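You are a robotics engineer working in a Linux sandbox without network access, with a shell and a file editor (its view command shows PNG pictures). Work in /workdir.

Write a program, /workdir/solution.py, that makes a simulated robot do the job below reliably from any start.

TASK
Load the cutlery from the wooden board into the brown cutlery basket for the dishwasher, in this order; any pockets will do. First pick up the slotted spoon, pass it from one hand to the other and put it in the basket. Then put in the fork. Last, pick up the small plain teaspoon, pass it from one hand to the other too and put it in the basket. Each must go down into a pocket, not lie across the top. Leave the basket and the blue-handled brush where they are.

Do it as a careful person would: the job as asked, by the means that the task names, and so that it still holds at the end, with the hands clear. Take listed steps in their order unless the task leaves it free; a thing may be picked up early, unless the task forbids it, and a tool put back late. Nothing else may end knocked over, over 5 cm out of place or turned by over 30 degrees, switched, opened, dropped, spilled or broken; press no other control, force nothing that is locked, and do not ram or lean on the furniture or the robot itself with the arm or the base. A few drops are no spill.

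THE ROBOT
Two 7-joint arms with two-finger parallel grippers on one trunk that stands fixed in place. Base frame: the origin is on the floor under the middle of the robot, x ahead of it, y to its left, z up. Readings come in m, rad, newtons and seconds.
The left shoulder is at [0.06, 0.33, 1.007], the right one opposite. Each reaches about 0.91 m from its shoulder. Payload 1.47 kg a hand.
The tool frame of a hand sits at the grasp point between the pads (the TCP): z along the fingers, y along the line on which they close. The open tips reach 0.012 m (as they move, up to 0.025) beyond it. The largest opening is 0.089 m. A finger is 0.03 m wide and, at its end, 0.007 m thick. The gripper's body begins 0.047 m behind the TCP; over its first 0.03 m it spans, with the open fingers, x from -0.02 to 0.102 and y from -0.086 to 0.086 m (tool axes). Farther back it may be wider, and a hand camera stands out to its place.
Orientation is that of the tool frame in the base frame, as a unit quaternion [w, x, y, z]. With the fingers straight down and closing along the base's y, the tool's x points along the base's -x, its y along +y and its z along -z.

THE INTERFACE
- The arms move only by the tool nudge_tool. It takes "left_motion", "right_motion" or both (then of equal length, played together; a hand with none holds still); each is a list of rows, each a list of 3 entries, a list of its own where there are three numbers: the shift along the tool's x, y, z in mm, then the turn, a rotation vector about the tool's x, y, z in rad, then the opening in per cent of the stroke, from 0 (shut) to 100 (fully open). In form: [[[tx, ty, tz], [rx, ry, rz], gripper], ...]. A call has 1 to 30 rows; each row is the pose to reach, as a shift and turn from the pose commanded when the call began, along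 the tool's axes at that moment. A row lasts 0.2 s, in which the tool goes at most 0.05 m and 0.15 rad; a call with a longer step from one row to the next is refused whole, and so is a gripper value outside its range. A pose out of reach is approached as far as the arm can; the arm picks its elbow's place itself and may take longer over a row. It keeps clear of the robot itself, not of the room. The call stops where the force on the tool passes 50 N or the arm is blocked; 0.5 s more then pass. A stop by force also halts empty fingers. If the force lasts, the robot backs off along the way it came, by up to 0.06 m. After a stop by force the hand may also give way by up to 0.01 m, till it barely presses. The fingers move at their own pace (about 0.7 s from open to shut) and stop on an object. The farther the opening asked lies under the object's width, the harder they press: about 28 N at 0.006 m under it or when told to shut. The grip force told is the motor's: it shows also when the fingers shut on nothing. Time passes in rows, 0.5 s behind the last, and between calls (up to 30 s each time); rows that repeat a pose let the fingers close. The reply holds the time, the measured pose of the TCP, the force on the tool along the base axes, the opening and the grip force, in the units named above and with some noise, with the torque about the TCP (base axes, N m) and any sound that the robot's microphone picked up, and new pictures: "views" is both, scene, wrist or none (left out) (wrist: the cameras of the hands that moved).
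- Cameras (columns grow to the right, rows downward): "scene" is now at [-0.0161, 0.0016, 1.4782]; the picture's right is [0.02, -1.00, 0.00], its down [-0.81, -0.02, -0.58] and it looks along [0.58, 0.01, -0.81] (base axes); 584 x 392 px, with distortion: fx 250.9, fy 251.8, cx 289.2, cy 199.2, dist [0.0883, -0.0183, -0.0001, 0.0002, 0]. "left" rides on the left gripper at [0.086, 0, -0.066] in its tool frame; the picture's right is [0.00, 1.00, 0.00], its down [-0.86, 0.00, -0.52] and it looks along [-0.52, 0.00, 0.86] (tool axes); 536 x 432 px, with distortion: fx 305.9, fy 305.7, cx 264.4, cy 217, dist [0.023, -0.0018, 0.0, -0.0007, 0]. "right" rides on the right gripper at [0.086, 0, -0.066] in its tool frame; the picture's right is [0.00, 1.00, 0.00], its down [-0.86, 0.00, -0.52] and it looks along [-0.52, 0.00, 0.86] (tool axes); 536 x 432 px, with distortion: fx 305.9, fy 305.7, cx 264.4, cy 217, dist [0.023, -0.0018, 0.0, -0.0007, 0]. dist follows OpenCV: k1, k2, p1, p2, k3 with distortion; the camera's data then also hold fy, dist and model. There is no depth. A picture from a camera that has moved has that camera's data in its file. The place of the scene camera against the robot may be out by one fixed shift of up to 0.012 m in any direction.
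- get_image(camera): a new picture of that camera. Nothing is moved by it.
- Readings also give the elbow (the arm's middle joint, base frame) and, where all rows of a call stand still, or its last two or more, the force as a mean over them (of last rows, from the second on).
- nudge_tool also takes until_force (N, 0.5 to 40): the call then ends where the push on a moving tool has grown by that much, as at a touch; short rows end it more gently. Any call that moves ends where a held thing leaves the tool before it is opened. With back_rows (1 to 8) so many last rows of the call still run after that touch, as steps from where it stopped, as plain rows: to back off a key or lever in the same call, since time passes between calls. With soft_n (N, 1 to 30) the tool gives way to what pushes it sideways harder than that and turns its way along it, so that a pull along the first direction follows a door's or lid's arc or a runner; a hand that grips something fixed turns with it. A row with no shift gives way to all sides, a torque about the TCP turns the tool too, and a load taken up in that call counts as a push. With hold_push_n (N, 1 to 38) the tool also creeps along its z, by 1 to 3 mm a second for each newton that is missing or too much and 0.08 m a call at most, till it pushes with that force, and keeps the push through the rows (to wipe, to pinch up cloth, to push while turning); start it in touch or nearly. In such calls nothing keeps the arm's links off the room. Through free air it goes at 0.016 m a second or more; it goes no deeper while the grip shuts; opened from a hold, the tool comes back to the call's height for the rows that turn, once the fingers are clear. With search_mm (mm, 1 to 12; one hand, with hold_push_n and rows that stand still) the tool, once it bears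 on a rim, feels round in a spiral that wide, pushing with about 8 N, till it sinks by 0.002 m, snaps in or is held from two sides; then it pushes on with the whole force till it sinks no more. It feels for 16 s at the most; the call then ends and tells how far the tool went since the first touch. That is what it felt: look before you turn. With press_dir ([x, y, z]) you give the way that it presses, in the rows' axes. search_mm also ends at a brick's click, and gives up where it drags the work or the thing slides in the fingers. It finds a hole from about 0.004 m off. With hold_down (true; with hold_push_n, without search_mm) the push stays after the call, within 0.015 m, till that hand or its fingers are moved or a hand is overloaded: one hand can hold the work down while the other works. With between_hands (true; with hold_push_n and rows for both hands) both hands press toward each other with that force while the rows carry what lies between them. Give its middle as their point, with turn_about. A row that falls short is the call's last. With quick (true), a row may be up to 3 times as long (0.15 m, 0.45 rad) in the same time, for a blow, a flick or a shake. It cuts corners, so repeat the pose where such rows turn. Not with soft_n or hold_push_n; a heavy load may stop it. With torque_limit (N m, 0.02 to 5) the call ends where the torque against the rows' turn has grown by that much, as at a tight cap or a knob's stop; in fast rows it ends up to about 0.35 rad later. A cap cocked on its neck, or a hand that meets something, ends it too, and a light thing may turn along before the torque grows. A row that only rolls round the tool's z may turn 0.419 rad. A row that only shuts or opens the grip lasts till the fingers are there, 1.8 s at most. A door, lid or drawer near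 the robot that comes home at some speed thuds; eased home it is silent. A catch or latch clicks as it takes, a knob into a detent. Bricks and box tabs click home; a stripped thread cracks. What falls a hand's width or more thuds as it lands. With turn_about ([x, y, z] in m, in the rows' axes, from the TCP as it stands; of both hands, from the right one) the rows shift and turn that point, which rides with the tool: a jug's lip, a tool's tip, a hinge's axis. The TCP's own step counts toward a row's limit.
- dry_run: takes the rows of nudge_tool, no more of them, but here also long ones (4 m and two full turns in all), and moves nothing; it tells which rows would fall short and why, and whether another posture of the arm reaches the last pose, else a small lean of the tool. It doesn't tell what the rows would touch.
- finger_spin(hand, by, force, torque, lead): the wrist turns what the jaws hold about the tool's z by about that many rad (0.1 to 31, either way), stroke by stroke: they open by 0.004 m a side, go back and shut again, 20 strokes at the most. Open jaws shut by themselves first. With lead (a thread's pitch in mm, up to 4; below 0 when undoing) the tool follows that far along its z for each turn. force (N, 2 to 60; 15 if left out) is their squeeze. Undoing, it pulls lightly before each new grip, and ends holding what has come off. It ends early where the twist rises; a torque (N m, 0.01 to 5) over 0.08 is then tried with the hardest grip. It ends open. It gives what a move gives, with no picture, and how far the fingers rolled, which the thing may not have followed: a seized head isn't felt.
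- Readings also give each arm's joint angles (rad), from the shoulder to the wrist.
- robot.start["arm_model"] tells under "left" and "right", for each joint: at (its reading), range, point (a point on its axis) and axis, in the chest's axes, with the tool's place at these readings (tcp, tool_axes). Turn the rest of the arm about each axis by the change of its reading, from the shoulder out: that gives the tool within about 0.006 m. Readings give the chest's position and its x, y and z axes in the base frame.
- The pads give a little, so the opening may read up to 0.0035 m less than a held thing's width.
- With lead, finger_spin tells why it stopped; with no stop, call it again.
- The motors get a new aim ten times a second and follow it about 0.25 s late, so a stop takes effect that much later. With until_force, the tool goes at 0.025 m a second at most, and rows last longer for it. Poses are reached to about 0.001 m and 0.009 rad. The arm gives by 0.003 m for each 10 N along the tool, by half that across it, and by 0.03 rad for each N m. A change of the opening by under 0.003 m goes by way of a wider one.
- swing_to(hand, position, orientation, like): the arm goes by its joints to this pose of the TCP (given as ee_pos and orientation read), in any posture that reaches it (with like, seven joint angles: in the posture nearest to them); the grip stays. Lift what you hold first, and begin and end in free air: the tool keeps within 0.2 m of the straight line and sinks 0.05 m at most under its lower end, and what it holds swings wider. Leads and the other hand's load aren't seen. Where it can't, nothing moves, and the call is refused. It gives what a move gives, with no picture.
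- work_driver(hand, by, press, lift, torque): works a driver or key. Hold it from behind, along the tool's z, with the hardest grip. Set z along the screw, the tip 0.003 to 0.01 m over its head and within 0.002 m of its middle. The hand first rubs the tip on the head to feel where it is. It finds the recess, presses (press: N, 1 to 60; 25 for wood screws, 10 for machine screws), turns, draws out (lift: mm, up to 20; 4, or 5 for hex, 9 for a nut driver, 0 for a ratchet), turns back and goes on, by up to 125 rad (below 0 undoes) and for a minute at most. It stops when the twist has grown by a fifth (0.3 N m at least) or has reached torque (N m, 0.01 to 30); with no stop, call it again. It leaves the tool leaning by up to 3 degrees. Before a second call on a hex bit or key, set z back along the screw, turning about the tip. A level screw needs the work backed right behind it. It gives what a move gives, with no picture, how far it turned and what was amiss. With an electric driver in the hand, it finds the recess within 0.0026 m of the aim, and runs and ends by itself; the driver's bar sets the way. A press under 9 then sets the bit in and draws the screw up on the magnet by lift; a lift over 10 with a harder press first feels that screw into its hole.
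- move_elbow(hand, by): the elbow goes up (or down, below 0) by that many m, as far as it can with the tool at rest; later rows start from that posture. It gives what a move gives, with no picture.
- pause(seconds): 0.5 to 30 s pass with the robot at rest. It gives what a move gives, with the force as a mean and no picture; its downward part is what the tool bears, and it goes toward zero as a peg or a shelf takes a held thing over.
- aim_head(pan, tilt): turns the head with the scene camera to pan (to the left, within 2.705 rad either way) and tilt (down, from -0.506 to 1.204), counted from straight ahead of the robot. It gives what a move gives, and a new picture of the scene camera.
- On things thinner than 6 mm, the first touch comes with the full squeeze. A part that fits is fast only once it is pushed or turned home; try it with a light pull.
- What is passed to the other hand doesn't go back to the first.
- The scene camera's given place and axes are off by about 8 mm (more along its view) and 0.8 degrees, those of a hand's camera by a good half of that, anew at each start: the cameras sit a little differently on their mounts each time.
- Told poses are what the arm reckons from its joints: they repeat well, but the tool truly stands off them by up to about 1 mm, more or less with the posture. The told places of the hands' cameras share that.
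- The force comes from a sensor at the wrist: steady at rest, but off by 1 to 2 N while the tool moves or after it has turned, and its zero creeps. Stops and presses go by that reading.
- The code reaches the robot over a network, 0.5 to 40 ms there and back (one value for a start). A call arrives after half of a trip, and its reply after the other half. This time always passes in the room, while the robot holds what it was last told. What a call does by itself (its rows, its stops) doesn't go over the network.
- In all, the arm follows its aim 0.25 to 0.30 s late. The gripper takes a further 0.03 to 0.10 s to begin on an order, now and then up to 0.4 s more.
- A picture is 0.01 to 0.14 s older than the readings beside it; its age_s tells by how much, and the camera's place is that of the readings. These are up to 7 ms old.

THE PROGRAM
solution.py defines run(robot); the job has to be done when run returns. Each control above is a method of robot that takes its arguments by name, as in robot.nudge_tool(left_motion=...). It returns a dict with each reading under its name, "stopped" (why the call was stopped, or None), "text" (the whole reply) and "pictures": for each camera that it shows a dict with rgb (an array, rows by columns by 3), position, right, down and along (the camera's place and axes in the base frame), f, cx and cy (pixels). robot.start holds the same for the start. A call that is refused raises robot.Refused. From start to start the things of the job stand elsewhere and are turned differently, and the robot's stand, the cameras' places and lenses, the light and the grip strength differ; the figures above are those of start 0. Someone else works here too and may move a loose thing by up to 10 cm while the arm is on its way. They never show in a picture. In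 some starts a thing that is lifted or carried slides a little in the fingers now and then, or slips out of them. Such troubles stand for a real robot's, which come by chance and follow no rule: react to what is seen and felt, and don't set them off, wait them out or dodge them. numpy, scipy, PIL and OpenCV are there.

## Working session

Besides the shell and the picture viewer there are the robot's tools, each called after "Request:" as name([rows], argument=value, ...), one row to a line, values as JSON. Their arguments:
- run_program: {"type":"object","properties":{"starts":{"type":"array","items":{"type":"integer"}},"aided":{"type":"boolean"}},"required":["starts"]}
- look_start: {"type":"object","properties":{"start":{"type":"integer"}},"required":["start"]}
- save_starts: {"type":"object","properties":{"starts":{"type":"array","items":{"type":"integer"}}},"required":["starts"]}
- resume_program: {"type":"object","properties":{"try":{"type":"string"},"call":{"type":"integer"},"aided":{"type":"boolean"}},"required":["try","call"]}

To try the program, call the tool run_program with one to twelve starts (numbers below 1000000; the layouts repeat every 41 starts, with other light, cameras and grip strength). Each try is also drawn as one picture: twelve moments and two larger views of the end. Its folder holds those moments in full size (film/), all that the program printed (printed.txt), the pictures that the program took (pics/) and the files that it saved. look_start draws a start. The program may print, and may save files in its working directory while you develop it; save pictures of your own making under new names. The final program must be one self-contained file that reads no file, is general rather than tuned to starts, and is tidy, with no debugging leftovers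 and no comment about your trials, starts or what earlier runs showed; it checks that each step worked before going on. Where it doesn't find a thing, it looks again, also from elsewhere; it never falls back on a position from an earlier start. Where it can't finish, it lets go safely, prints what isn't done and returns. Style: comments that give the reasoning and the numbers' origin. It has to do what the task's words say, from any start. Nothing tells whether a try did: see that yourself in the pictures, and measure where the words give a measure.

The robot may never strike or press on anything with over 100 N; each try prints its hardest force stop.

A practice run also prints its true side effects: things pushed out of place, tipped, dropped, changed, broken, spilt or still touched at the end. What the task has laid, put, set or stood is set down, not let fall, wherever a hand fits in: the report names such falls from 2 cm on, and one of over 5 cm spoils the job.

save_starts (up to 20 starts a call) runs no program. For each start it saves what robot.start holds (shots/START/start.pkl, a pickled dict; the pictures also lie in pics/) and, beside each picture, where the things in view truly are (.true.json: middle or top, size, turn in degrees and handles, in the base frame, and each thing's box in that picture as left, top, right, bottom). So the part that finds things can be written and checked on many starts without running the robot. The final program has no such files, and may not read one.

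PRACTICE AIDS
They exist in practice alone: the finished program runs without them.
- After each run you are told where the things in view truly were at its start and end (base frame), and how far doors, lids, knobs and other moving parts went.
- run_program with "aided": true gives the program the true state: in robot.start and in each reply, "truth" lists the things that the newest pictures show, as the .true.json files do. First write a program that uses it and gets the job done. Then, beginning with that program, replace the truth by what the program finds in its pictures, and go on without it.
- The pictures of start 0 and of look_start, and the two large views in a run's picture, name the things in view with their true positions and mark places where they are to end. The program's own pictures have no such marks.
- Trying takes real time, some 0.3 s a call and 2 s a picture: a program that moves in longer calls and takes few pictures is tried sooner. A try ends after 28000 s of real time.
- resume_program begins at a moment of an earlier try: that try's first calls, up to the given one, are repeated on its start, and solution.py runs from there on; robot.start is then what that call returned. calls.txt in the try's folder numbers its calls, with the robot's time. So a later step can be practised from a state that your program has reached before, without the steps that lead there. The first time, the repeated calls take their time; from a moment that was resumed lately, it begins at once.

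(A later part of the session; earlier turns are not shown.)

View /workdir/tmp/m1.png

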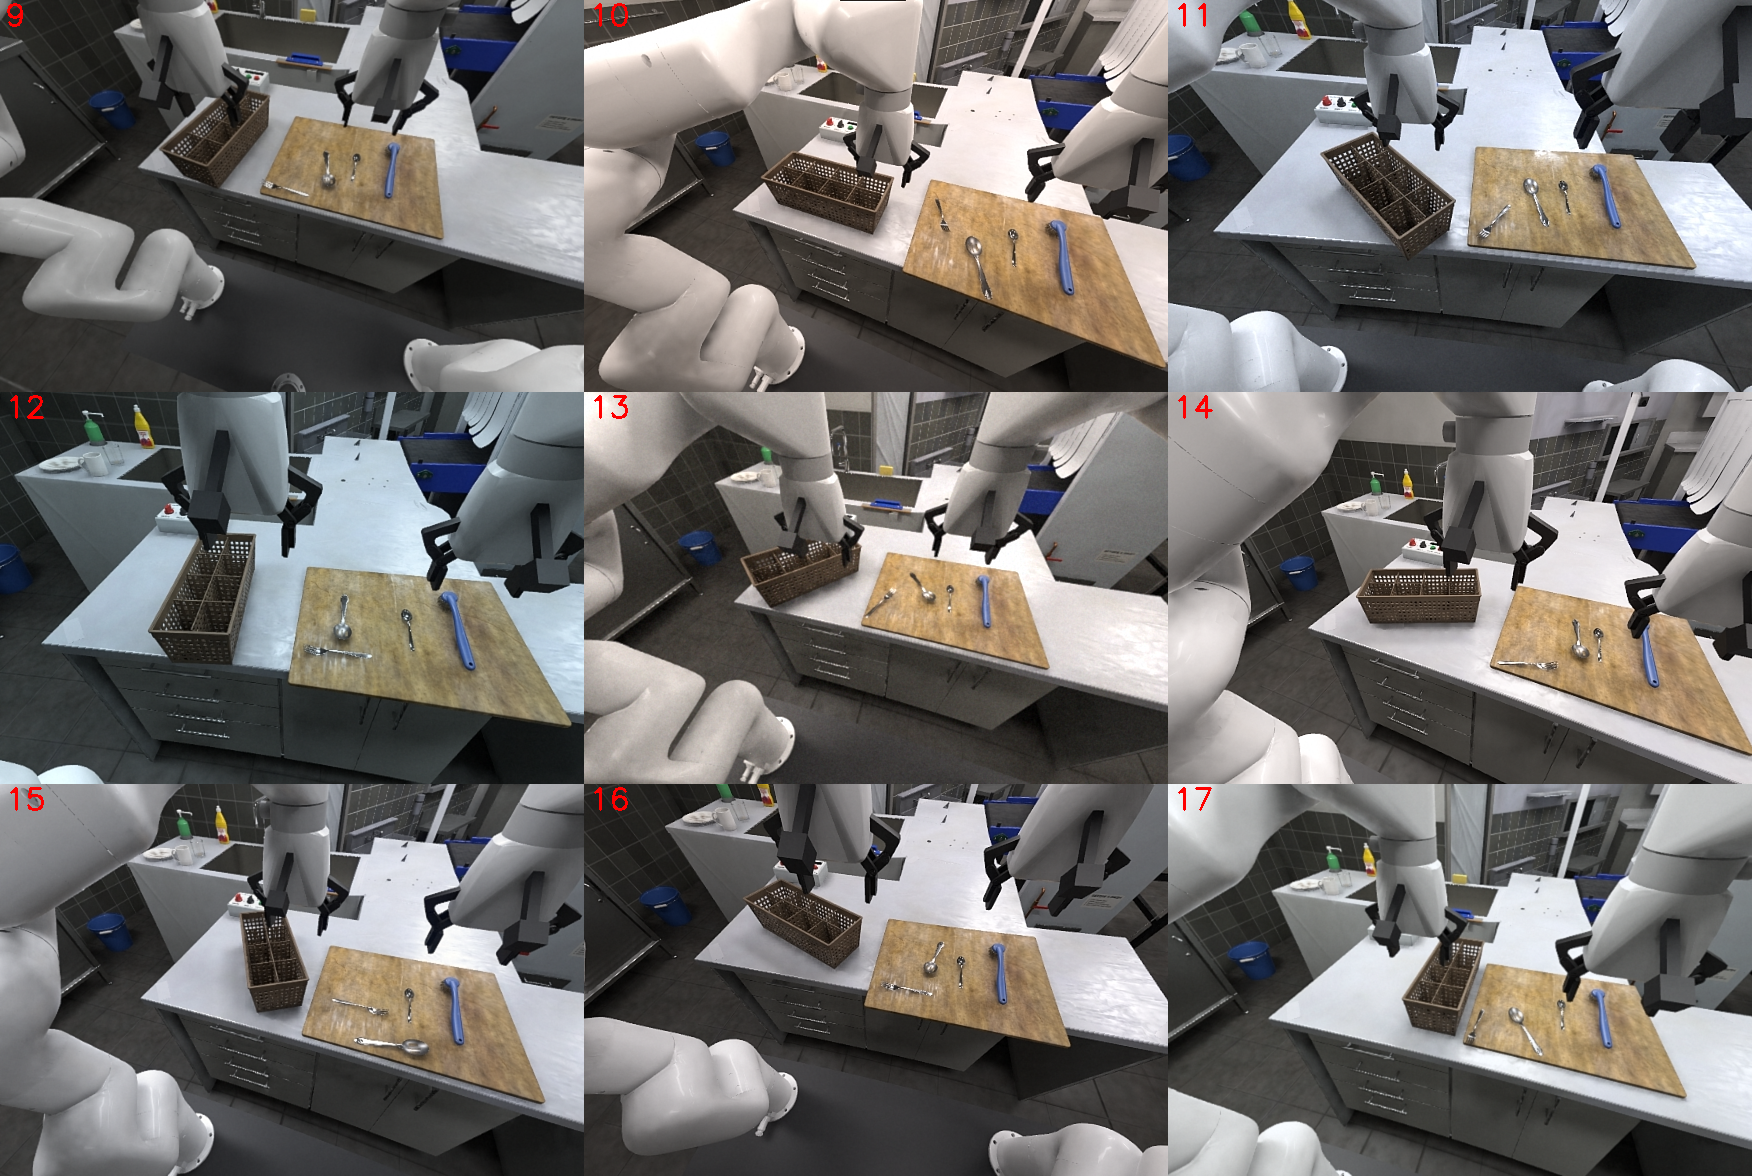

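```bash
mkdir -p /workdir/dev && cd /workdir && cat > dev/base0.py <<'EOF'
import numpy as np, pickle, cv2
from scipy.spatial.transform import Rotation as Rot

def quat2R(q): return Rot.from_quat([q[1],q[2],q[3],q[0]]).as_matrix()
def R2quat(R):
    q=Rot.from_matrix(R).as_quat(); return [float(q[3]),float(q[0]),float(q[1]),float(q[2])]
def down(yaw, lean=0.0):
    c,s=np.cos(yaw),np.sin(yaw)
    R=np.array([[c,s,0],[s,-c,0],[0,0,-1.0]])
    return R@Rot.from_rotvec([0,lean,0]).as_matrix()
class Bot:
    def __init__(s,robot):
        s.r=robot; s.last=dict(robot.start); s.grip={'left':100,'right':100}; s.log=[]
    def take(s,rep,tag=''):
        s.last.update(rep); s.log.append((tag,rep)); return rep
    def pose(s,h): return np.array(s.last[h+'_ee_pos']),quat2R(s.last[h+'_orientation'])
    def move(s,h,p,R=None,grip=None,step=0.04,turn=0.13,tag='',hold=0,**kw):
        p0,R0=s.pose(h)
        if R is None: R=R0
        if grip is not None: s.grip[h]=grip
        d=R0.T@(np.array(p)-p0); rv=Rot.from_matrix(R0.T@R).as_rotvec()
        n=int(max(1,np.ceil(np.linalg.norm(d)/step),np.ceil(np.linalg.norm(rv)/turn)))
        n=min(n,30-hold)
        rows=[[(d*1000*k/n).tolist(),(rv*k/n).tolist(),s.grip[h]] for k in list(range(1,n+1))+[n]*hold]
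        rep=s.take(s.r.nudge_tool(**{h+'_motion':rows},**kw),tag)
        p1,R1=s.pose(h)
        print(tag,h,'t',rep['t'],'err mm',np.round((p1-p)*1000,1),'rad',np.round(Rot.from_matrix(R.T@R1).as_rotvec(),3),'stop',rep['stopped'],'F',rep[h+'_wrist_force'],'w',rep[h+'_grip_width'])
        return rep
    def swing(s,h,p,R,like=None,tag=''):
        kw={} if like is None else {'like':[float(a) for a in like]}
        rep=s.take(s.r.swing_to(hand=h,position=[float(a) for a in p],orientation=R2quat(R),**kw),tag)
        p1,R1=s.pose(h)
        print('swing',tag,h,'t',rep['t'],'err mm',np.round((p1-p)*1000,1),'rad',np.round(Rot.from_matrix(R.T@R1).as_rotvec(),3),'stop',rep['stopped'],rep[h+'_joint angles'])
        return rep
    def pic(s,c,tag=''):
        return s.take(s.r.get_image(camera=c),tag)
    def save(s): pickle.dump(s.log,open('log.pkl','wb'))
def truth(rep):
    return {t['name']:t for t in rep['truth']} if isinstance(rep['truth'],list) else rep['truth']
EOF
cat dev/base0.py > solution.py; cat >> solution.py <<'EOF'
def run(robot):
    b=Bot(robot)
    print(robot.start['truth'])
    T=truth(robot.start)
    try:
        r=b.move('left',[0.35,0.40,1.25],down(np.pi),tag='park',views='wrist')
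        print(r['text']); print(list(r.keys()))
        for name in ['slotted spoon','fork','teaspoon']:
            c=np.array(T[name]['centre'])
            b.move('right',c+[0.0,0,0.07],down(np.pi),tag=name+' top',views='wrist')
        r=b.move('right',c+[0.0,0,0.07],down(np.pi),grip=0,tag='shut',views='wrist')
        print(r['text'])
        r=robot.dry_run(right_motion=[[[0,0,-100],[0,0,2.0],50],[[0,0,-100],[0,0,-2.0],50],[[-600,0,-100],[0,0,0],50]]); print(r)
        r=b.pic('scene'); print(r['text'], list(r.keys()))
        r=b.move('right',c+[0.0,0,0.2],down(np.pi),grip=50,tag='up',views='wrist')
        r=b.swing('right',[0.5,-0.1,1.1],down(-np.pi/2,-0.78)); print(r['text'])
        r=b.swing('left',[0.5,0.1,1.1],down(np.pi/2,-0.78)@Rot.from_rotvec([0,0,-np.pi/2]).as_matrix())
        b.pic('scene');b.pic('left');b.pic('right')
        r=b.take(robot.pause(seconds=1)); print(r['text'])
    finally:
        b.save()
EOF
```

```text
(no output)
```

Request:
run_program(starts=[0], aided=true)

```text
start 0: the program ran to its end; ended at 20 s after 14 calls; force stops 0; side effects: none; picture: runs/002_start0/film.png
truly, at the start (base frame, m): slotted spoon middle [0.456, -0.289, 0.89], turned -34.0 degrees; cutlery basket middle [0.55, 0.15, 0.934], turned 146.0 degrees; fork middle [0.441, -0.189, 0.89], turned 0.0 degrees; teaspoon middle [0.57, -0.409, 0.887], turned 0.0 degrees
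truly, at the end (base frame, m): slotted spoon middle [0.456, -0.289, 0.89], turned -34.0 degrees; cutlery basket middle [0.55, 0.15, 0.934], turned 146.0 degrees; fork middle [0.441, -0.189, 0.89], turned 0.0 degrees; teaspoon middle [0.57, -0.409, 0.887], turned 0.0 degrees; large wooden board middle [0.59, -0.399, 0.874], turned -90.0 degrees
 'size': [0.14, 0.029, 0.014], 'yaw': 0.0, 'tilt': 0, 'foot_top_z': [0.88, 0.894], 'handles': [[0.551, -0.409, 0.887]]}, {'name': 'large wooden board', 'centre': [0.59, -0.399, 0.874], 'size': [0.574, 0.449, 0.012], 'yaw': -90.0, 'tilt': 0, 'foot_top_z': [0.868, 0.88]}, {'name': 'dish brush', 'centre': [0.59, -0.528, 0.9], 'size': [0.25, 0.05, 0.039], 'yaw': 0.0, 'tilt': 4, 'foot_top_z': [0.878, 0.921], 'handles': [[0.525, -0.529, 0.893]]}], 'pictures': {}}
taken ['stopped', 'text', 'taken', 'truth', 'pictures']
up right t 11.0 err mm [-0.3  0.2  0.9] rad [-0.002 -0.002 -0.   ] stop None F [0.1, -0.1, -0.1] w 0.045
swing  right t 16.6 err mm [ 0.4  0.5 -0.1] rad [ 0.002 -0.    -0.004] stop None [0.188, -0.112, -0.021, 1.974, 0.819, 1.248, 1.477]
t: 16.6
left_ee_pos: [0.3498, 0.3998, 1.2496]
left_orientation: [0.001, 0.0, 1.0, -0.002]
left_wrist_force: [0.1, -0.1, 0.0]
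left_ft_torque: [0.02, 0.02, 0.0]
left_grip_width: 0.0887
left_grasp_force: 0.2
left_joint angles: [0.628, -0.504, -0.494, 1.583, -0.251, 1.998, -3.06]
left_elbow: [-0.007, 0.41, 1.2861]
right_ee_pos: [0.5004, -0.0995, 1.0999]
right_orientation: [-0.27, 0.655, -0.653, -0.268]
right_wrist_force: [-0.2, 0.1, 0.0]
right_ft_torque: [-0.01, -0.03, -0.03]
right_grip_width: 0.045
right_grasp_force: 0.1
right_joint angles: [0.188, -0.112, -0.021, 1.974, 0.819, 1.248, 1.477]
right_elbow: [0.0789, -0.3271, 1.3042]
chest position: [-0.0001, -0.0, 1.007]
chest axes: [[1.0, 0.0, 0.0], [0.0, 1.0, 0.0], [0.0, 0.0, 1.0]]
head pan, tilt: [0.019, 0.949]
swing  left t 18.6 err mm [-0.2 -0.3  0. ] rad [0.001 0.004 0.   ] stop None [1.607, -0.471, -1.201, 2.019, 0.332, 1.011, -2.906]
t: 20.3
left_ee_pos: [0.5002, 0.1002, 1.1]
left_orientation: [-0.001, 0.002, 0.925, -0.381]
left_wrist_force: [0.2, 0.3, 0.1]
left_mean force: [0.09, 0.16, 0.02]
left_ft_torque: [-0.02, 0.03, -0.02]
left_grip_width: 0.0887
left_grasp_force: 0.0
left_joint angles: [1.609, -0.471, -1.203, 2.019, 0.332, 1.009, -2.906]
left_elbow: [0.1129, 0.4441, 1.277]
right_ee_pos: [0.5003, -0.0994, 1.0998]
right_orientation: [-0.269, 0.655, -0.653, -0.269]
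right_wrist_force: [0.2, -0.3, 0.1]
right_mean force: [0.13, -0.19, 0.01]
right_ft_torque: [0.02, 0.02, 0.01]
right_grip_width: 0.045
right_grasp_force: 0.0
right_joint angles: [0.19, -0.112, -0.019, 1.974, 0.819, 1.246, 1.477]
right_elbow: [0.0789, -0.3271, 1.3042]
chest position: [-0.0001, -0.0, 1.007]
chest axes: [[1.0, 0.0, 0.0], [0.0, 1.0, 0.0], [0.0, 0.0, 1.0]]
head pan, tilt: [0.019, 0.949]
```

```bash
cd /workdir/runs/002_start0; ls . pics film; cat calls.txt | cut -c1-200; grep -v -E '^(left_|right_|chest|head)' printed.txt | cut -c1-900
```

```text
.:
calls.txt
film
film.png
log.pkl
pics
printed.txt
solution.py

film:
00_0s.png
01_0s.png
02_6s.png
03_6s.png
04_9s.png
05_9s.png
06_17s.png
07_17s.png
08_19s.png
09_19s.png
10_20s.png
11_20s.png

pics:
000_left.json
000_left.png
000_right.json
000_right.png
000_scene.json
000_scene.png
001_left.json
001_left.png
002_right.json
002_right.png
003_right.json
003_right.png
005_right.json
005_right.png
006_right.json
006_right.png
008_scene.json
008_scene.png
009_right.json
009_right.png
013_scene.json
013_scene.png
014_left.json
014_left.png
015_right.json
015_right.png
1 2.6 s nudge_tool
2 5.0 s nudge_tool
3 6.1 s nudge_tool
4 8.1 s nudge_tool
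5 9.4 s nudge_tool
6 9.4 s dry_run
7 9.4 s get_image
8 11.0 s nudge_tool
9 16.6 s swing_to
10 18.6 s swing_to
11 18.7 s get_image
12 18.7 s get_image
13 18.7 s get_image
14 20.3 s pause
[{'name': 'slotted spoon', 'centre': [0.456, -0.289, 0.89], 'size': [0.188, 0.048, 0.02], 'yaw': -34.0, 'tilt': 0, 'foot_top_z': [0.879, 0.901]}, {'name': 'cutlery basket', 'centre': [0.55, 0.15, 0.934], 'size': [0.169, 0.404, 0.133], 'yaw': 146.0, 'tilt': 0, 'foot_top_z': [0.868, 1.001]}, {'name': 'fork', 'centre': [0.441, -0.189, 0.89], 'size': [0.171, 0.023, 0.02], 'yaw': 0.0, 'tilt': 0, 'foot_top_z': [0.88, 0.9]}, {'name': 'teaspoon', 'centre': [0.57, -0.409, 0.887], 'size': [0.14, 0.029, 0.014], 'yaw': 0.0, 'tilt': 0, 'foot_top_z': [0.88, 0.894], 'handles': [[0.551, -0.409, 0.887]]}]
park left t 2.6 err mm [-0.3 -0.3 -0.5] rad [ 0.006 -0.002  0.002] stop None F [0.1, -0.2, 0.2] w 0.0887
t: 2.6
left joints allow a turn about the tool's z of: [0.873, -6.283]
['stopped', 'text', 't', 'left_ee_pos', 'left_orientation', 'left_wrist_force', 'left_ft_torque', 'left_grip_width', 'left_grasp_force', 'left_joint angles', 'left_elbow', 'right_ee_pos', 'right_orientation', 'right_wrist_force', 'right_ft_torque', 'right_grip_width', 'right_grasp_force', 'right_joint angles', 'right_elbow', "left joints allow a turn about the tool's z of", 'chest position', 'chest axes', 'head pan, tilt', 'truth', 'pictures']
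slotted spoon top right t 5.0 err mm [-0.4  0.1  0.3] rad [ 0.     0.004 -0.   ] stop None F [-0.2, -0.2, -0.1] w 0.0887
fork top right t 6.1 err mm [ 0.7  0.2 -0.3] rad [ 0.002 -0.    -0.   ] stop None F [0.2, -0.3, 0.0] w 0.0887
teaspoon top right t 8.1 err mm [-0.2  0.6  0.2] rad [-0.002  0.002 -0.002] stop None F [-0.1, 0.5, 0.2] w 0.0887
shut right t 9.4 err mm [ 0.2 -0.4 -0.1] rad [-0.002 -0.006 -0.   ] stop None F [-0.2, 0.1, 0.0] w 0.0
t: 9.4
right joints allow a turn about the tool's z of: [6.283, -0.349]
{'stopped': None, 'text': 'right hand would fall short: row 2, 3 (row 2: joint 7 at its end (1 is at the shoulder); short by 0.002 m and 1.431 rad; no clear posture reaches the last pose from here)', 'right hand would fall short': 'row 2, 3 (row 2: joint 7 at its end (1 is at the shoulder); short by 0.002 m and 1.431 rad; no clear posture reaches the last pose from here)', 'truth': [{'name': 'slotted spoon', 'centre': [0.456, -0.289, 0.89], 'size': [0.188, 0.048, 0.02], 'yaw': -34.0, 'tilt': 0, 'foot_top_z': [0.879, 0.901]}, {'name': 'cutlery basket', 'centre': [0.55, 0.15, 0.934], 'size': [0.169, 0.404, 0.133], 'yaw': 146.0, 'tilt': 0, 'foot_top_z': [0.868, 1.001]}, {'name': 'fork', 'centre': [0.441, -0.189, 0.89], 'size': [0.171, 0.023, 0.02], 'yaw': 0.0, 'tilt': 0, 'foot_top_z': [0.88, 0.9]}, {'name': 'teaspoon', 'centre': [0.57, -0.409, 0.887], 'size': [0.14, 0.029, 0.014], 'yaw': 0.
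taken ['stopped', 'text', 'taken', 'truth', 'pictures']
up right t 11.0 err mm [-0.3  0.2  0.9] rad [-0.002 -0.002 -0.   ] stop None F [0.1, -0.1, -0.1] w 0.045
swing  right t 16.6 err mm [ 0.4  0.5 -0.1] rad [ 0.002 -0.    -0.004] stop None [0.188, -0.112, -0.021, 1.974, 0.819, 1.248, 1.477]
t: 16.6
swing  left t 18.6 err mm [-0.2 -0.3  0. ] rad [0.001 0.004 0.   ] stop None [1.607, -0.471, -1.201, 2.019, 0.332, 1.011, -2.906]
t: 20.3
```

View /workdir/runs/002_start0/film.png

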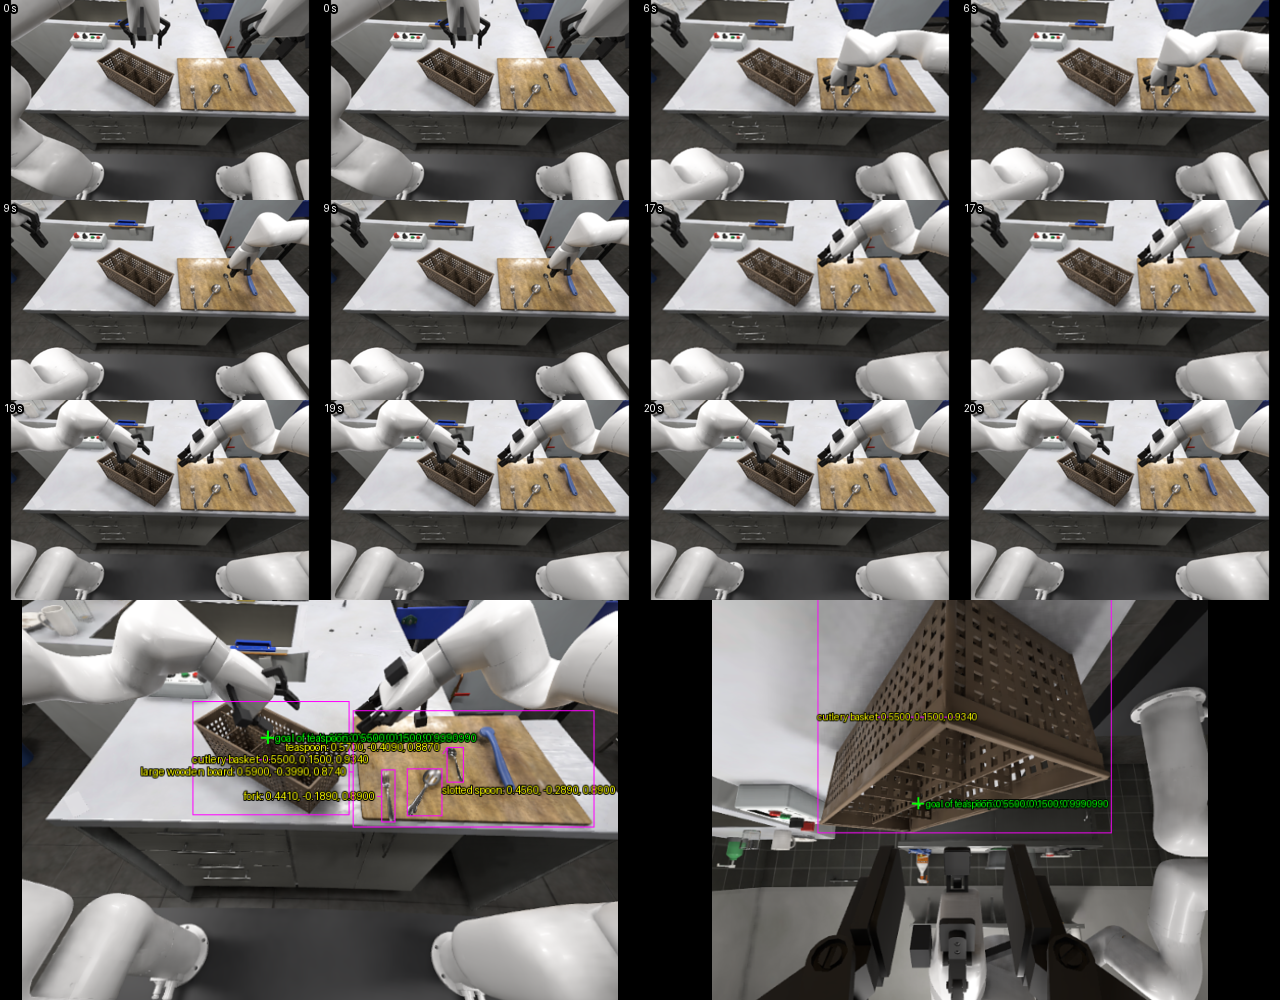

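```bash
cd /workdir && cat > dev/mont.py <<'EOF'
import sys,cv2,numpy as np,os
def mont(ims,cols,out,labels=None,scale=1.0):
    ims=[cv2.imread(i) if isinstance(i,str) else i.copy() for i in ims]
    ims=[cv2.cvtColor(i,cv2.COLOR_GRAY2BGR) if i.ndim==2 else i for i in ims]
    if scale!=1: ims=[cv2.resize(i,None,fx=scale,fy=scale,interpolation=cv2.INTER_AREA if scale<1 else cv2.INTER_CUBIC) for i in ims]
    h=max(i.shape[0] for i in ims); w=max(i.shape[1] for i in ims)
    rows=(len(ims)+cols-1)//cols
    M=np.zeros((rows*h,cols*w,3),np.uint8)
    for k,i in enumerate(ims):
        if labels: cv2.putText(i,str(labels[k]),(3,14),0,0.5,(0,0,255),1)
        M[k//cols*h:k//cols*h+i.shape[0],k%cols*w:k%cols*w+i.shape[1]]=i
    cv2.imwrite(out,M)
if __name__=='__main__':
    fs=sys.argv[3:]
    mont(fs,int(sys.argv[1]),'/workdir/tmp/m.png',[os.path.basename(f)[:-4] for f in fs],float(sys.argv[2]))
EOF
cd runs/002_start0/pics; python3 /workdir/dev/mont.py 3 1 002_right.png 003_right.png 005_right.png 006_right.png 009_right.png 014_left.png
```

```text
(no output)
```

View /workdir/tmp/m.png

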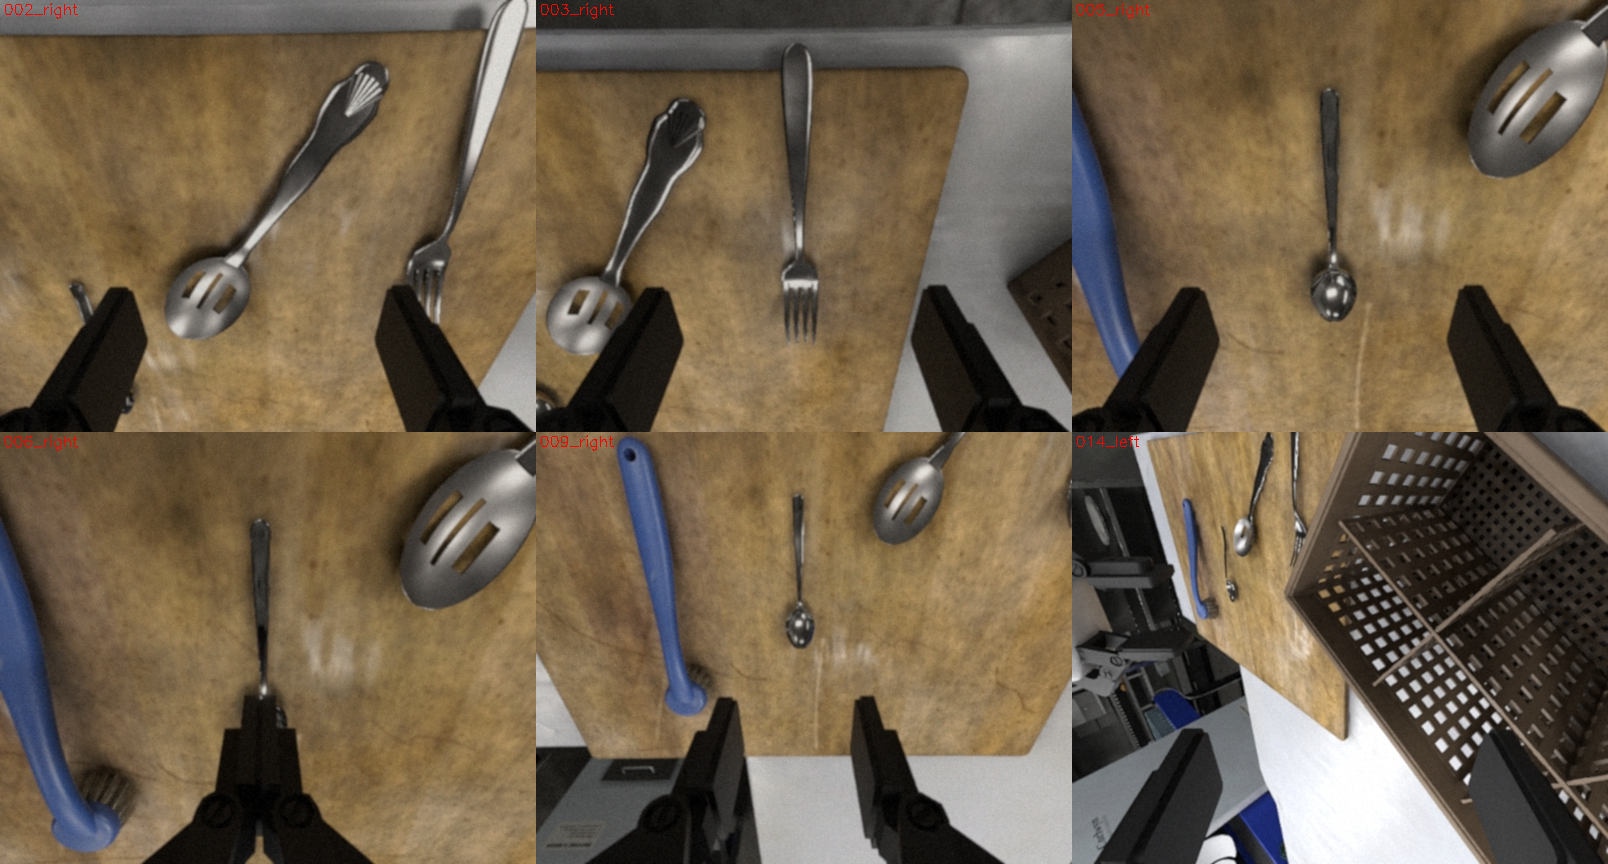

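```bash
cd /workdir && cat dev/base0.py > solution.py; cat >> solution.py <<'EOF'
def run(robot):
    b=Bot(robot)
    T=truth(robot.start)
    try:
        b.swing('left',[0.5,0.14,1.21],down(np.pi/2,-1.03))
        b.swing('right',[0.45,-0.27,1.0],down(0))
        for g in (0,35,100):
            b.move('right',[0.45,-0.3,0.915],down(0),grip=g,hold=4,tag='pre')
            r=b.move('right',[0.45,-0.3,0.885],down(0),step=0.002,until_force=3,tag='touch%d'%g)
            print(r['right_ee_pos'],r['text'].split('\n')[0:2])
            r=b.take(robot.pause(seconds=0.5)); print(r['right_ee_pos'],r['right_mean force'])
            b.move('right',[0.45,-0.3,0.93],down(0),tag='up')
        for name,off in [('slotted spoon',0.0),('teaspoon',0.0),('fork',0.0)]:
            c=np.array(T[name]['centre']); yaw=np.radians(T[name]['yaw']); R=down(yaw)
            if name=='fork': R=down(yaw+np.pi)
            g=c+off*R[:,0]
            b.move('right',[g[0],g[1],0.99],R,grip=100,hold=2,tag=name+' over',views='wrist')
            b.move('right',[g[0],g[1],0.93],R,grip=35,tag='low',views='wrist')
            r=b.move('right',[g[0],g[1],0.895],R,step=0.003,until_force=3,tag='touch')
            z=r['right_ee_pos'][2]
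            b.move('right',[g[0],g[1],z+0.003],R,tag='back',views='wrist')
            r=b.move('right',[g[0],g[1],z+0.003],R,grip=0,hold=3,tag='shut',views='wrist'); print(r['right_grasp_force'])
            b.move('right',[g[0],g[1],1.0],R,tag='lift',views='wrist')
            r=b.take(robot.pause(seconds=1)); print(r['right_mean force'])
            b.move('right',[0.5,0.03,1.19],down(0),tag='show')
            b.pic('left',name+' side')
            b.move('right',[0.5,0.03,1.19],down(0)@Rot.from_rotvec([-0.8,0,0]).as_matrix(),tag='show')
            b.pic('left',name+' side2')
            b.move('right',[g[0],g[1],1.0],R,tag='lift',views='wrist')
            b.move('right',[g[0],g[1],z+0.004],R,tag='put')
            b.move('right',[g[0],g[1],z+0.004],R,grip=35,hold=2,tag='open')
            b.move('right',[g[0],g[1],1.0],R,tag='lift')
        c=np.array(T['cutlery basket']['centre'])
        b.swing('left',c+[0,0,0.3],down(np.pi/2,0.4))
        for dx,dy,dz in [(0,0,0.3),(0.1,0,0.3),(0,-0.12,0.3),(0.05,0.1,0.2),(-0.08,-0.1,0.2)]:
            b.move('left',c+[dx,dy,dz],down(np.pi/2,0.4),tag='basket',views='wrist')
    finally:
        b.save()
EOF
```

```text
(no output)
```

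Request:
run_program(starts=[11], aided=true)

```text
start 11: the program ran to its end; ended at 97 s after 65 calls; force stops 0; side effects: slotted spoon was dropped, not set down; teaspoon was dragged, not carried; slotted spoon was let fall 11 cm into its place; picture: runs/003_start11/film.png
truly, at the start (base frame, m): slotted spoon middle [0.541, -0.198, 0.89], turned 13.0 degrees; cutlery basket middle [0.488, 0.255, 0.934], turned -42.0 degrees; fork middle [0.45, -0.068, 0.89], turned 147.0 degrees; teaspoon middle [0.57, -0.289, 0.887], turned 0.0 degrees
truly, at the end (base frame, m): slotted spoon middle [0.496, -0.152, 0.89], turned 9.0 degrees; cutlery basket middle [0.488, 0.255, 0.934], turned -42.0 degrees; fork middle [0.45, -0.069, 0.89], turned 147.0 degrees; teaspoon middle [0.608, -0.344, 0.887], turned -13.0 degrees; large wooden board middle [0.59, -0.279, 0.874], turned -90.0 degrees; dish brush middle [0.59, -0.409, 0.9], turned 0.0 degrees
truly, parts that move: right bench cupboard door turns from 0 (shut) to 108 (open) degrees: 0 at the start, 0 to 0 on the way, 0 at the end; left bench cupboard door turns from 0 (shut) to 108 (open) degrees: 0 at the start, 0 to 0 on the way, 0 at the end; top bench drawer unit drawer slides from 0 (shut) to 475 (open) mm: 0 at the start, 0 to 0 on the way, 0 at the end
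.004 -0.002 -0.004] stop None F [0.2, 0.4, -0.4] w 0.0
put right t 64.7 err mm [-1.  -1.3 -0.2] rad [0.002 0.    0.008] stop None F [0.4, -0.4, -0.3] w 0.0
open right t 65.9 err mm [0.8 0.2 0. ] rad [ 0.002  0.002 -0.002] stop None F [-0.2, -0.1, -0.4] w 0.0308
lift right t 67.3 err mm [0.1 0.3 0.9] rad [-0.006 -0.002 -0.004] stop None F [0.2, 0.1, -0.4] w 0.0308
fork over right t 69.7 err mm [0.2 0.7 0.1] rad [0.003 0.003 0.004] stop None F [0.2, -0.1, -0.2] w 0.0888
low right t 71.2 err mm [-0.1 -0.7 -0.5] rad [-0.001 -0.004  0.002] stop None F [-0.1, 0.0, -0.4] w 0.0312
touch right t 73.9 err mm [ 0.2  0.4 10.1] rad [-0.002 -0.001  0.002] stop stopped in row 11 (right hand): the force on the tool changed by as much as was asked; the commanded pose now lies on the row's line, as far along as the tool got F [0.0, -0.1, 0.8] w 0.0312
back right t 74.7 err mm [-0.1  0.1  0.1] rad [-0.002 -0.001 -0.006] stop None F [-0.1, -0.3, 0.3] w 0.0312
shut right t 76.1 err mm [-0.4 -0.1  0. ] rad [0.003 0.003 0.002] stop None F [0.2, -0.3, -0.3] w 0.0076
27.8
lift right t 77.5 err mm [ 0.1 -0.1 -0.2] rad [ 0.002 -0.001 -0.   ] stop None F [0.0, 0.1, -0.4] w 0.0076
[0.03, 0.15, -0.4]
show right t 80.9 err mm [-1.9 -3.6 -6.4] rad [ 0.006 -0.004  0.018] stop None F [0.2, 0.3, -0.6] w 0.0076
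show right t 81.7 err mm [-1.6 -3.8 -6.9] rad [ 0.796 -0.012  0.017] stop None F [0.3, -0.4, -0.5] w 0.0076
lift right t 83.8 err mm [ 0.7 -0.4  0.2] rad [ 0.002  0.008 -0.006] stop None F [0.3, -0.2, -0.6] w 0.0076
put right t 85.0 err mm [-0.4 -0.3  0.1] rad [0.    0.    0.004] stop None F [0.2, -0.1, -0.1] w 0.0076
open right t 86.2 err mm [ 0.4 -0.1  0.1] rad [-0.002  0.001  0.004] stop None F [0.0, -0.3, 0.1] w 0.0312
lift right t 87.4 err mm [0.5 0.2 0.6] rad [-0.001  0.002 -0.004] stop None F [0.5, -0.1, 0.4] w 0.0312
swing  left t 89.7 err mm [ 0.1  0.3 -0.1] rad [-0.002  0.     0.002] stop None [0.639, 0.101, -0.262, 1.173, -0.38, 1.993, 1.81]
basket left t 90.5 err mm [-0.3  0.1  0.2] rad [-0.003  0.001  0.002] stop None F [0.7, -0.3, 1.2] w 0.0888
basket left t 91.9 err mm [-21.8   0.3  -1. ] rad [ 0.004  0.002 -0.006] stop None F [0.8, -0.4, 1.1] w 0.0888
basket left t 93.3 err mm [-1.4  0.5  0.6] rad [-0.004  0.001  0.005] stop None F [0.8, -0.1, 0.9] w 0.0888
basket left t 95.3 err mm [-0.8 -0.9 -1.3] rad [ 0.009 -0.004 -0.002] stop None F [0.7, -0.3, 1.1] w 0.0888
basket left t 97.1 err mm [-0.9  0.6 -0.3] rad [-0.007  0.006 -0.001] stop None F [0.7, 0.1, 1.1] w 0.0888
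```

```bash
cd /workdir/runs/003_start11; head -48 printed.txt | cut -c1-420 | sed 's/rad \[[^]]*\]//'; ls pics/*.png | xargs -n1 basename | tr '\n' ' '; cd pics; python3 /workdir/dev/mont.py 6 0.5 $(ls *.png | grep -v ^000 | head -30)
```

```text
swing  left t 5.2 err mm [0.1 0.  0.4]  stop None [0.042, -0.126, -0.08, 1.805, 1.019, 1.543, 1.463]
swing  right t 8.3 err mm [ 0.2  0.4 -0.3]  stop None [-1.065, -0.578, 1.007, 2.196, 0.496, 1.318, -0.278]
pre right t 10.3 err mm [ 0.  -0.1  0.4]  stop None F [-0.5, -0.2, 0.7] w 0.0
touch0 right t 12.5 err mm [ 0.6 -0.1 19.4]  stop stopped in row 8 (right hand): the force on the tool changed by as much as was asked; the commanded pose now lies on the row's line, as far along as the tool got F [0.1, -0.1, 0.0] w 0.0
[0.4506, -0.3001, 0.9044] ['t: 12.5', 'left_ee_pos: [0.5002, 0.1399, 1.2101]']
[0.4506, -0.3, 0.9044] [0.19, 0.04, -0.08]
up right t 14.5 err mm [-0.2 -0.2  0.7]  stop None F [0.1, -0.1, -0.1] w 0.0
pre right t 16.1 err mm [-0.7 -0.3 -0.7]  stop None F [-0.1, -0.2, 0.3] w 0.0308
touch35 right t 17.9 err mm [-0.2  0.1 20.1]  stop stopped in row 7 (right hand): the force on the tool changed by as much as was asked; the commanded pose now lies on the row's line, as far along as the tool got F [0.1, 0.3, -0.2] w 0.0308
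[0.4498, -0.2999, 0.9051] ['t: 17.9', 'left_ee_pos: [0.5002, 0.1399, 1.2101]']
[0.4498, -0.2999, 0.9051] [-0.02, 0.22, -0.07]
up right t 19.8 err mm [0.  0.2 0.2]  stop None F [-0.2, 0.2, -0.2] w 0.0308
pre right t 21.4 err mm [-0.3 -0.6 -0.2]  stop None F [0.0, 0.2, -0.3] w 0.0888
touch100 right t 24.6 err mm [0.1 0.2 7.3]  stop stopped in row 13 (right hand): the force on the tool changed by as much as was asked; the commanded pose now lies on the row's line, as far along as the tool got F [-0.1, 0.0, 0.5] w 0.0888
[0.4501, -0.2998, 0.8923] ['t: 24.6', 'left_ee_pos: [0.5002, 0.1399, 1.2101]']
[0.4501, -0.2998, 0.8923] [-0.07, -0.12, 0.28]
up right t 26.4 err mm [0.  0.1 0.4]  stop None F [0.2, -0.2, 0.0] w 0.0888
slotted spoon over right t 28.2 err mm [ 0.5 -0.3 -0.4]  stop None F [0.0, 0.1, -0.2] w 0.0888
low right t 29.4 err mm [-0.8 -0.5 -0.7]  stop None F [-0.3, -0.1, 0.1] w 0.0316
touch right t 32.1 err mm [-0.1 -0.3 10. ]  stop stopped in row 11 (right hand): the force on the tool changed by as much as was asked; the commanded pose now lies on the row's line, as far along as the tool got F [0.2, -0.3, 0.6] w 0.0316
back right t 32.9 err mm [-0.4  0.6  0.2]  stop None F [0.1, -0.4, -0.2] w 0.0316
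shut right t 34.3 err mm [ 1.1 -0.1  0.2]  stop None F [0.3, -0.3, -0.2] w 0.0108
27.3
lift right t 35.5 err mm [-0.5  0.7 -1. ]  stop None F [0.4, 0.1, -0.7] w 0.0108
[0.46, -0.09, -0.64]
show right t 39.0 err mm [ 13.9 -72.8 -60. ]  stop stopped in row 7 (right hand): the held thing left the tool; the commanded pose is now the measured one F [-1.3, 0.9, 0.4] w 0.0
show right t 40.2 err mm [  8.9 -46.7 -37.8]  stop None F [0.1, 0.5, -0.1] w 0.0
lift right t 42.4 err mm [-1.5 -0.6 -1.3]  stop None F [0.2, 0.2, 0.0] w 0.0
put right t 43.5 err mm [ 0.4 -1.7  0.8]  stop None F [0.3, 0.1, -0.3] w 0.0
open right t 44.7 err mm [ 0.2  0.1 -0.2]  stop None F [0.6, -0.2, 0.3] w 0.0308
lift right t 46.1 err mm [0.1 0.2 1. ]  stop None F [0.1, -0.1, 0.1] w 0.0308
teaspoon over right t 47.7 err mm [-0.5  0.3 -0.2]  stop None F [0.5, -0.1, 0.1] w 0.0888
low right t 49.2 err mm [ 0.1 -0.5 -0.6]  stop None F [0.3, 0.1, 0.4] w 0.0308
touch right t 51.9 err mm [ 0.4  0.  10.1]  stop stopped in row 11 (right hand): the force on the tool changed by as much as was asked; the commanded pose now lies on the row's line, as far along as the tool got F [-0.1, 0.0, 0.3] w 0.0308
back right t 52.7 err mm [0.2 0.2 0.1]  stop None F [0.1, -0.2, 0.0] w 0.0308
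shut right t 54.1 err mm [-0.8  0.2  0. ]  stop None F [0.2, -0.3, -0.4] w 0.0
22.5
lift right t 55.3 err mm [ 0.7 -0.4 -0.4]  stop None F [0.4, -0.1, -0.5] w 0.0
[-0.08, -0.14, -0.41]
show right t 59.9 err mm [ 1.9 -9.1 -4.9]  stop None F [0.1, -0.3, -0.5] w 0.0
show right t 60.7 err mm [ 1.9 -9.8 -4.4]  stop None F [-0.1, -0.2, -0.3] w 0.0
lift right t 63.5 err mm [ 0.3  1.4 -1.2]  stop None F [0.2, 0.4, -0.4] w 0.0
put right t 64.7 err mm [-1.  -1.3 -0.2]  stop None F [0.4, -0.4, -0.3] w 0.0
open right t 65.9 err mm [0.8 0.2 0. ]  stop None F [-0.2, -0.1, -0.4] w 0.0308
lift right t 67.3 err mm [0.1 0.3 0.9]  stop None F [0.2, 0.1, -0.4] w 0.0308
fork over right t 69.7 err mm [0.2 0.7 0.1]  stop None F [0.2, -0.1, -0.2] w 0.0888
low right t 71.2 err mm [-0.1 -0.7 -0.5]  stop None F [-0.1, 0.0, -0.4] w 0.0312
touch right t 73.9 err mm [ 0.2  0.4 10.1]  stop stopped in row 11 (right hand): the force on the tool changed by as much as was asked; the commanded pose now lies on the row's line, as far along as the tool got F [0.0, -0.1, 0.8] w 0.0312
000_left.png 000_right.png 000_scene.png 020_right.png 021_right.png 024_right.png 025_right.png 026_right.png 030_left.png 032_left.png 033_right.png 038_right.png 039_right.png 042_right.png 043_right.png 044_right.png 048_left.png 050_left.png 051_right.png 056_right.png 057_right.png 060_right.png 061_right.png 062_right.png 066_left.png 068_left.png 069_right.png 076_left.png 077_left.png 078_left.png 079_left.png 081_left.png 
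```

View /workdir/tmp/m.png

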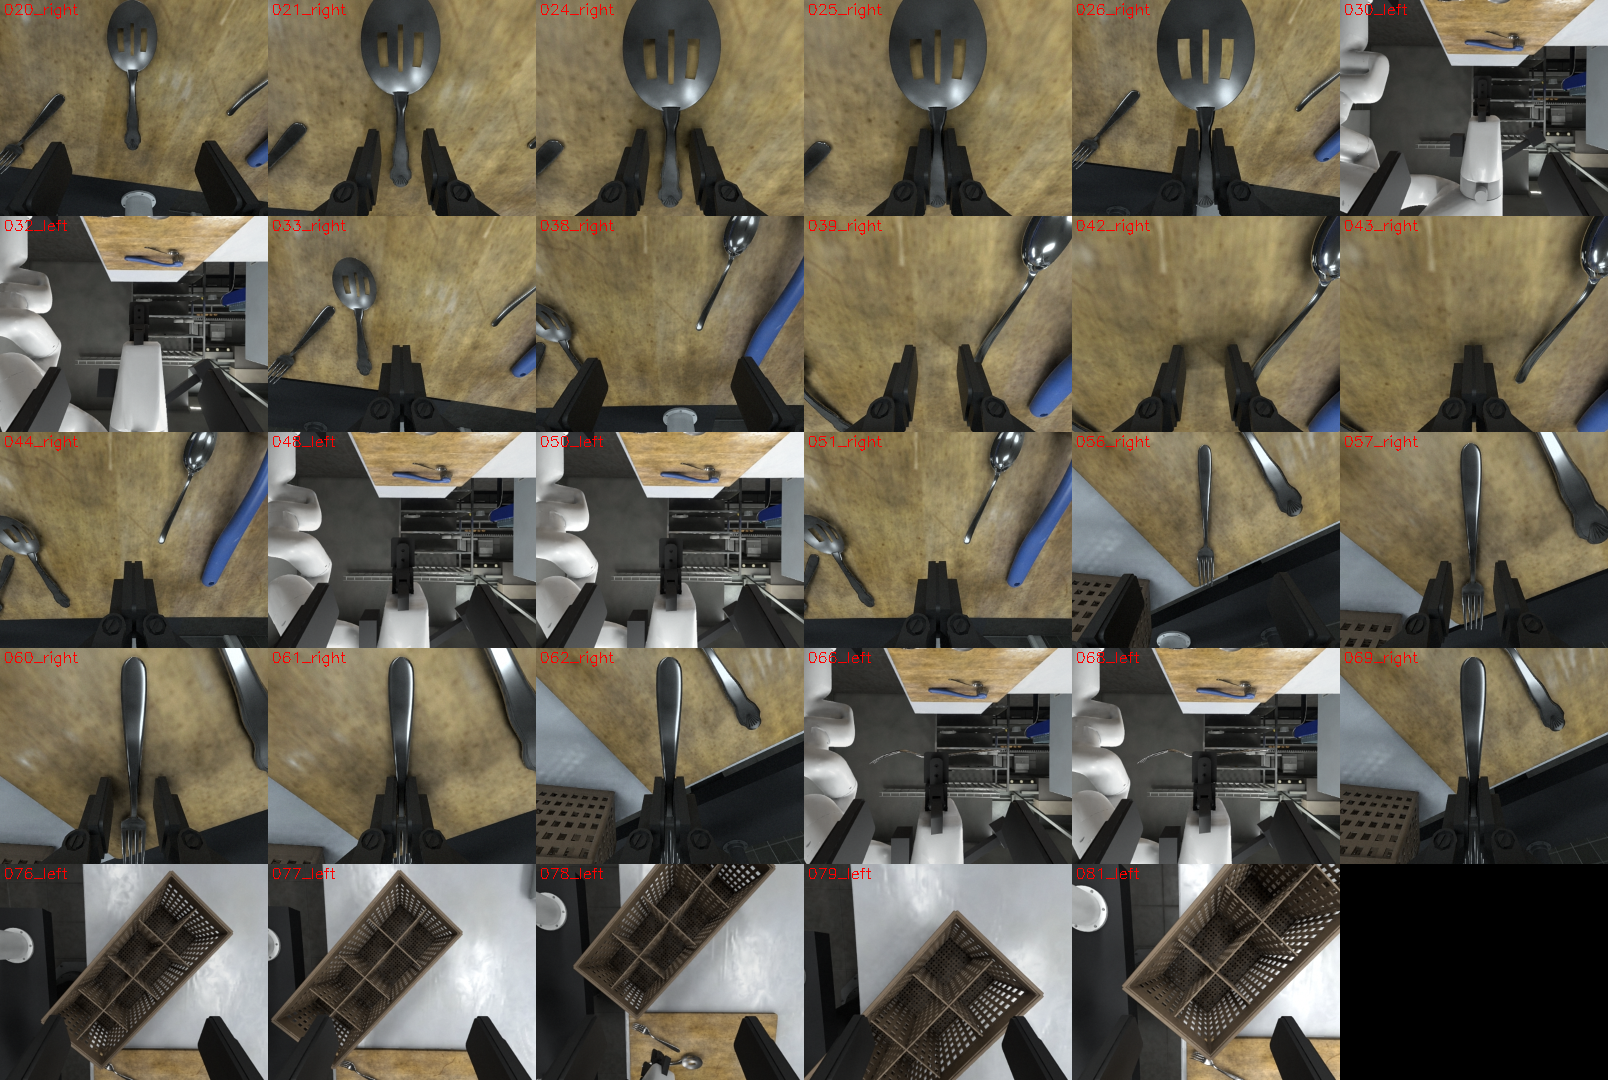

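```bash
cd /workdir && cat > dev/cam.py <<'EOF'
import numpy as np, cv2, json, pickle
def loadpic(path):
    p=json.load(open(path[:-4]+'.json')); p['rgb']=cv2.imread(path)[:,:,::-1].copy()
    for k in ('position','right','down','along','dist'): p[k]=np.array(p[k],float)
    return p
def project(p,X):
    X=np.asarray(X,float); d=X-p['position']
    z=d@p['along']; x=d@p['right']/z; y=d@p['down']/z
    k1,k2,p1,p2,k3=p['dist']; r2=x*x+y*y; s=1+r2*(k1+r2*(k2+r2*k3))
    u=x*s+2*p1*x*y+p2*(r2+2*x*x); v=y*s+p1*(r2+2*y*y)+2*p2*x*y
    bad=(z<=0.005)|(r2>3)
    return np.stack([np.where(bad,-1e3,p['f']*u+p['cx']),np.where(bad,-1e3,p['fy']*v+p['cy'])],-1)
def plane(p,o,a,b,ra,rb,res):
    A,B=np.meshgrid(np.arange(ra[0],ra[1],res),np.arange(rb[0],rb[1],res))
    uv=project(p,np.array(o)+A[...,None]*np.array(a)+B[...,None]*np.array(b)).astype(np.float32)
    return cv2.remap(p['rgb'],uv[...,0],uv[...,1],cv2.INTER_CUBIC)
def grid(im,ra,rb,res,step=0.01,alpha=0.35):
    g=im.copy()
    for v in np.arange(np.ceil(ra[0]/step-1e-6),ra[1]/step):
        x=int(round((v*step-ra[0])/res)); cv2.line(g,(x,0),(x,g.shape[0]),(0,255,0) if v else (255,0,0),1)
    for v in np.arange(np.ceil(rb[0]/step-1e-6),rb[1]/step):
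        x=int(round((v*step-rb[0])/res)); cv2.line(g,(0,x),(g.shape[1],x),(0,255,0) if v else (255,0,0),1)
    return cv2.addWeighted(im,1-alpha,g,alpha,0)
def gam(im,g=0.6): return (255*(im/255.)**g).astype(np.uint8)
EOF
cd dev; python3 -c "
from cam import *
from base0 import *
L=pickle.load(open('../runs/003_start11/log.pkl','rb'))
for i,(t,r) in enumerate(L):
    if t=='fork side':
        st=L[i-1][1]; p=r['pictures']['left']
        o=np.array(st['right_ee_pos']);R=quat2R(st['right_orientation'])
        im=plane(p,o,R[:,0],R[:,2],(-0.12,0.12),(-0.08,0.04),0.0002)
        cv2.imwrite('../tmp/m.png',grid(gam(im),(-0.12,0.12),(-0.08,0.04),0.0002)[:,:,::-1])
"
```

```text
(no output)
```

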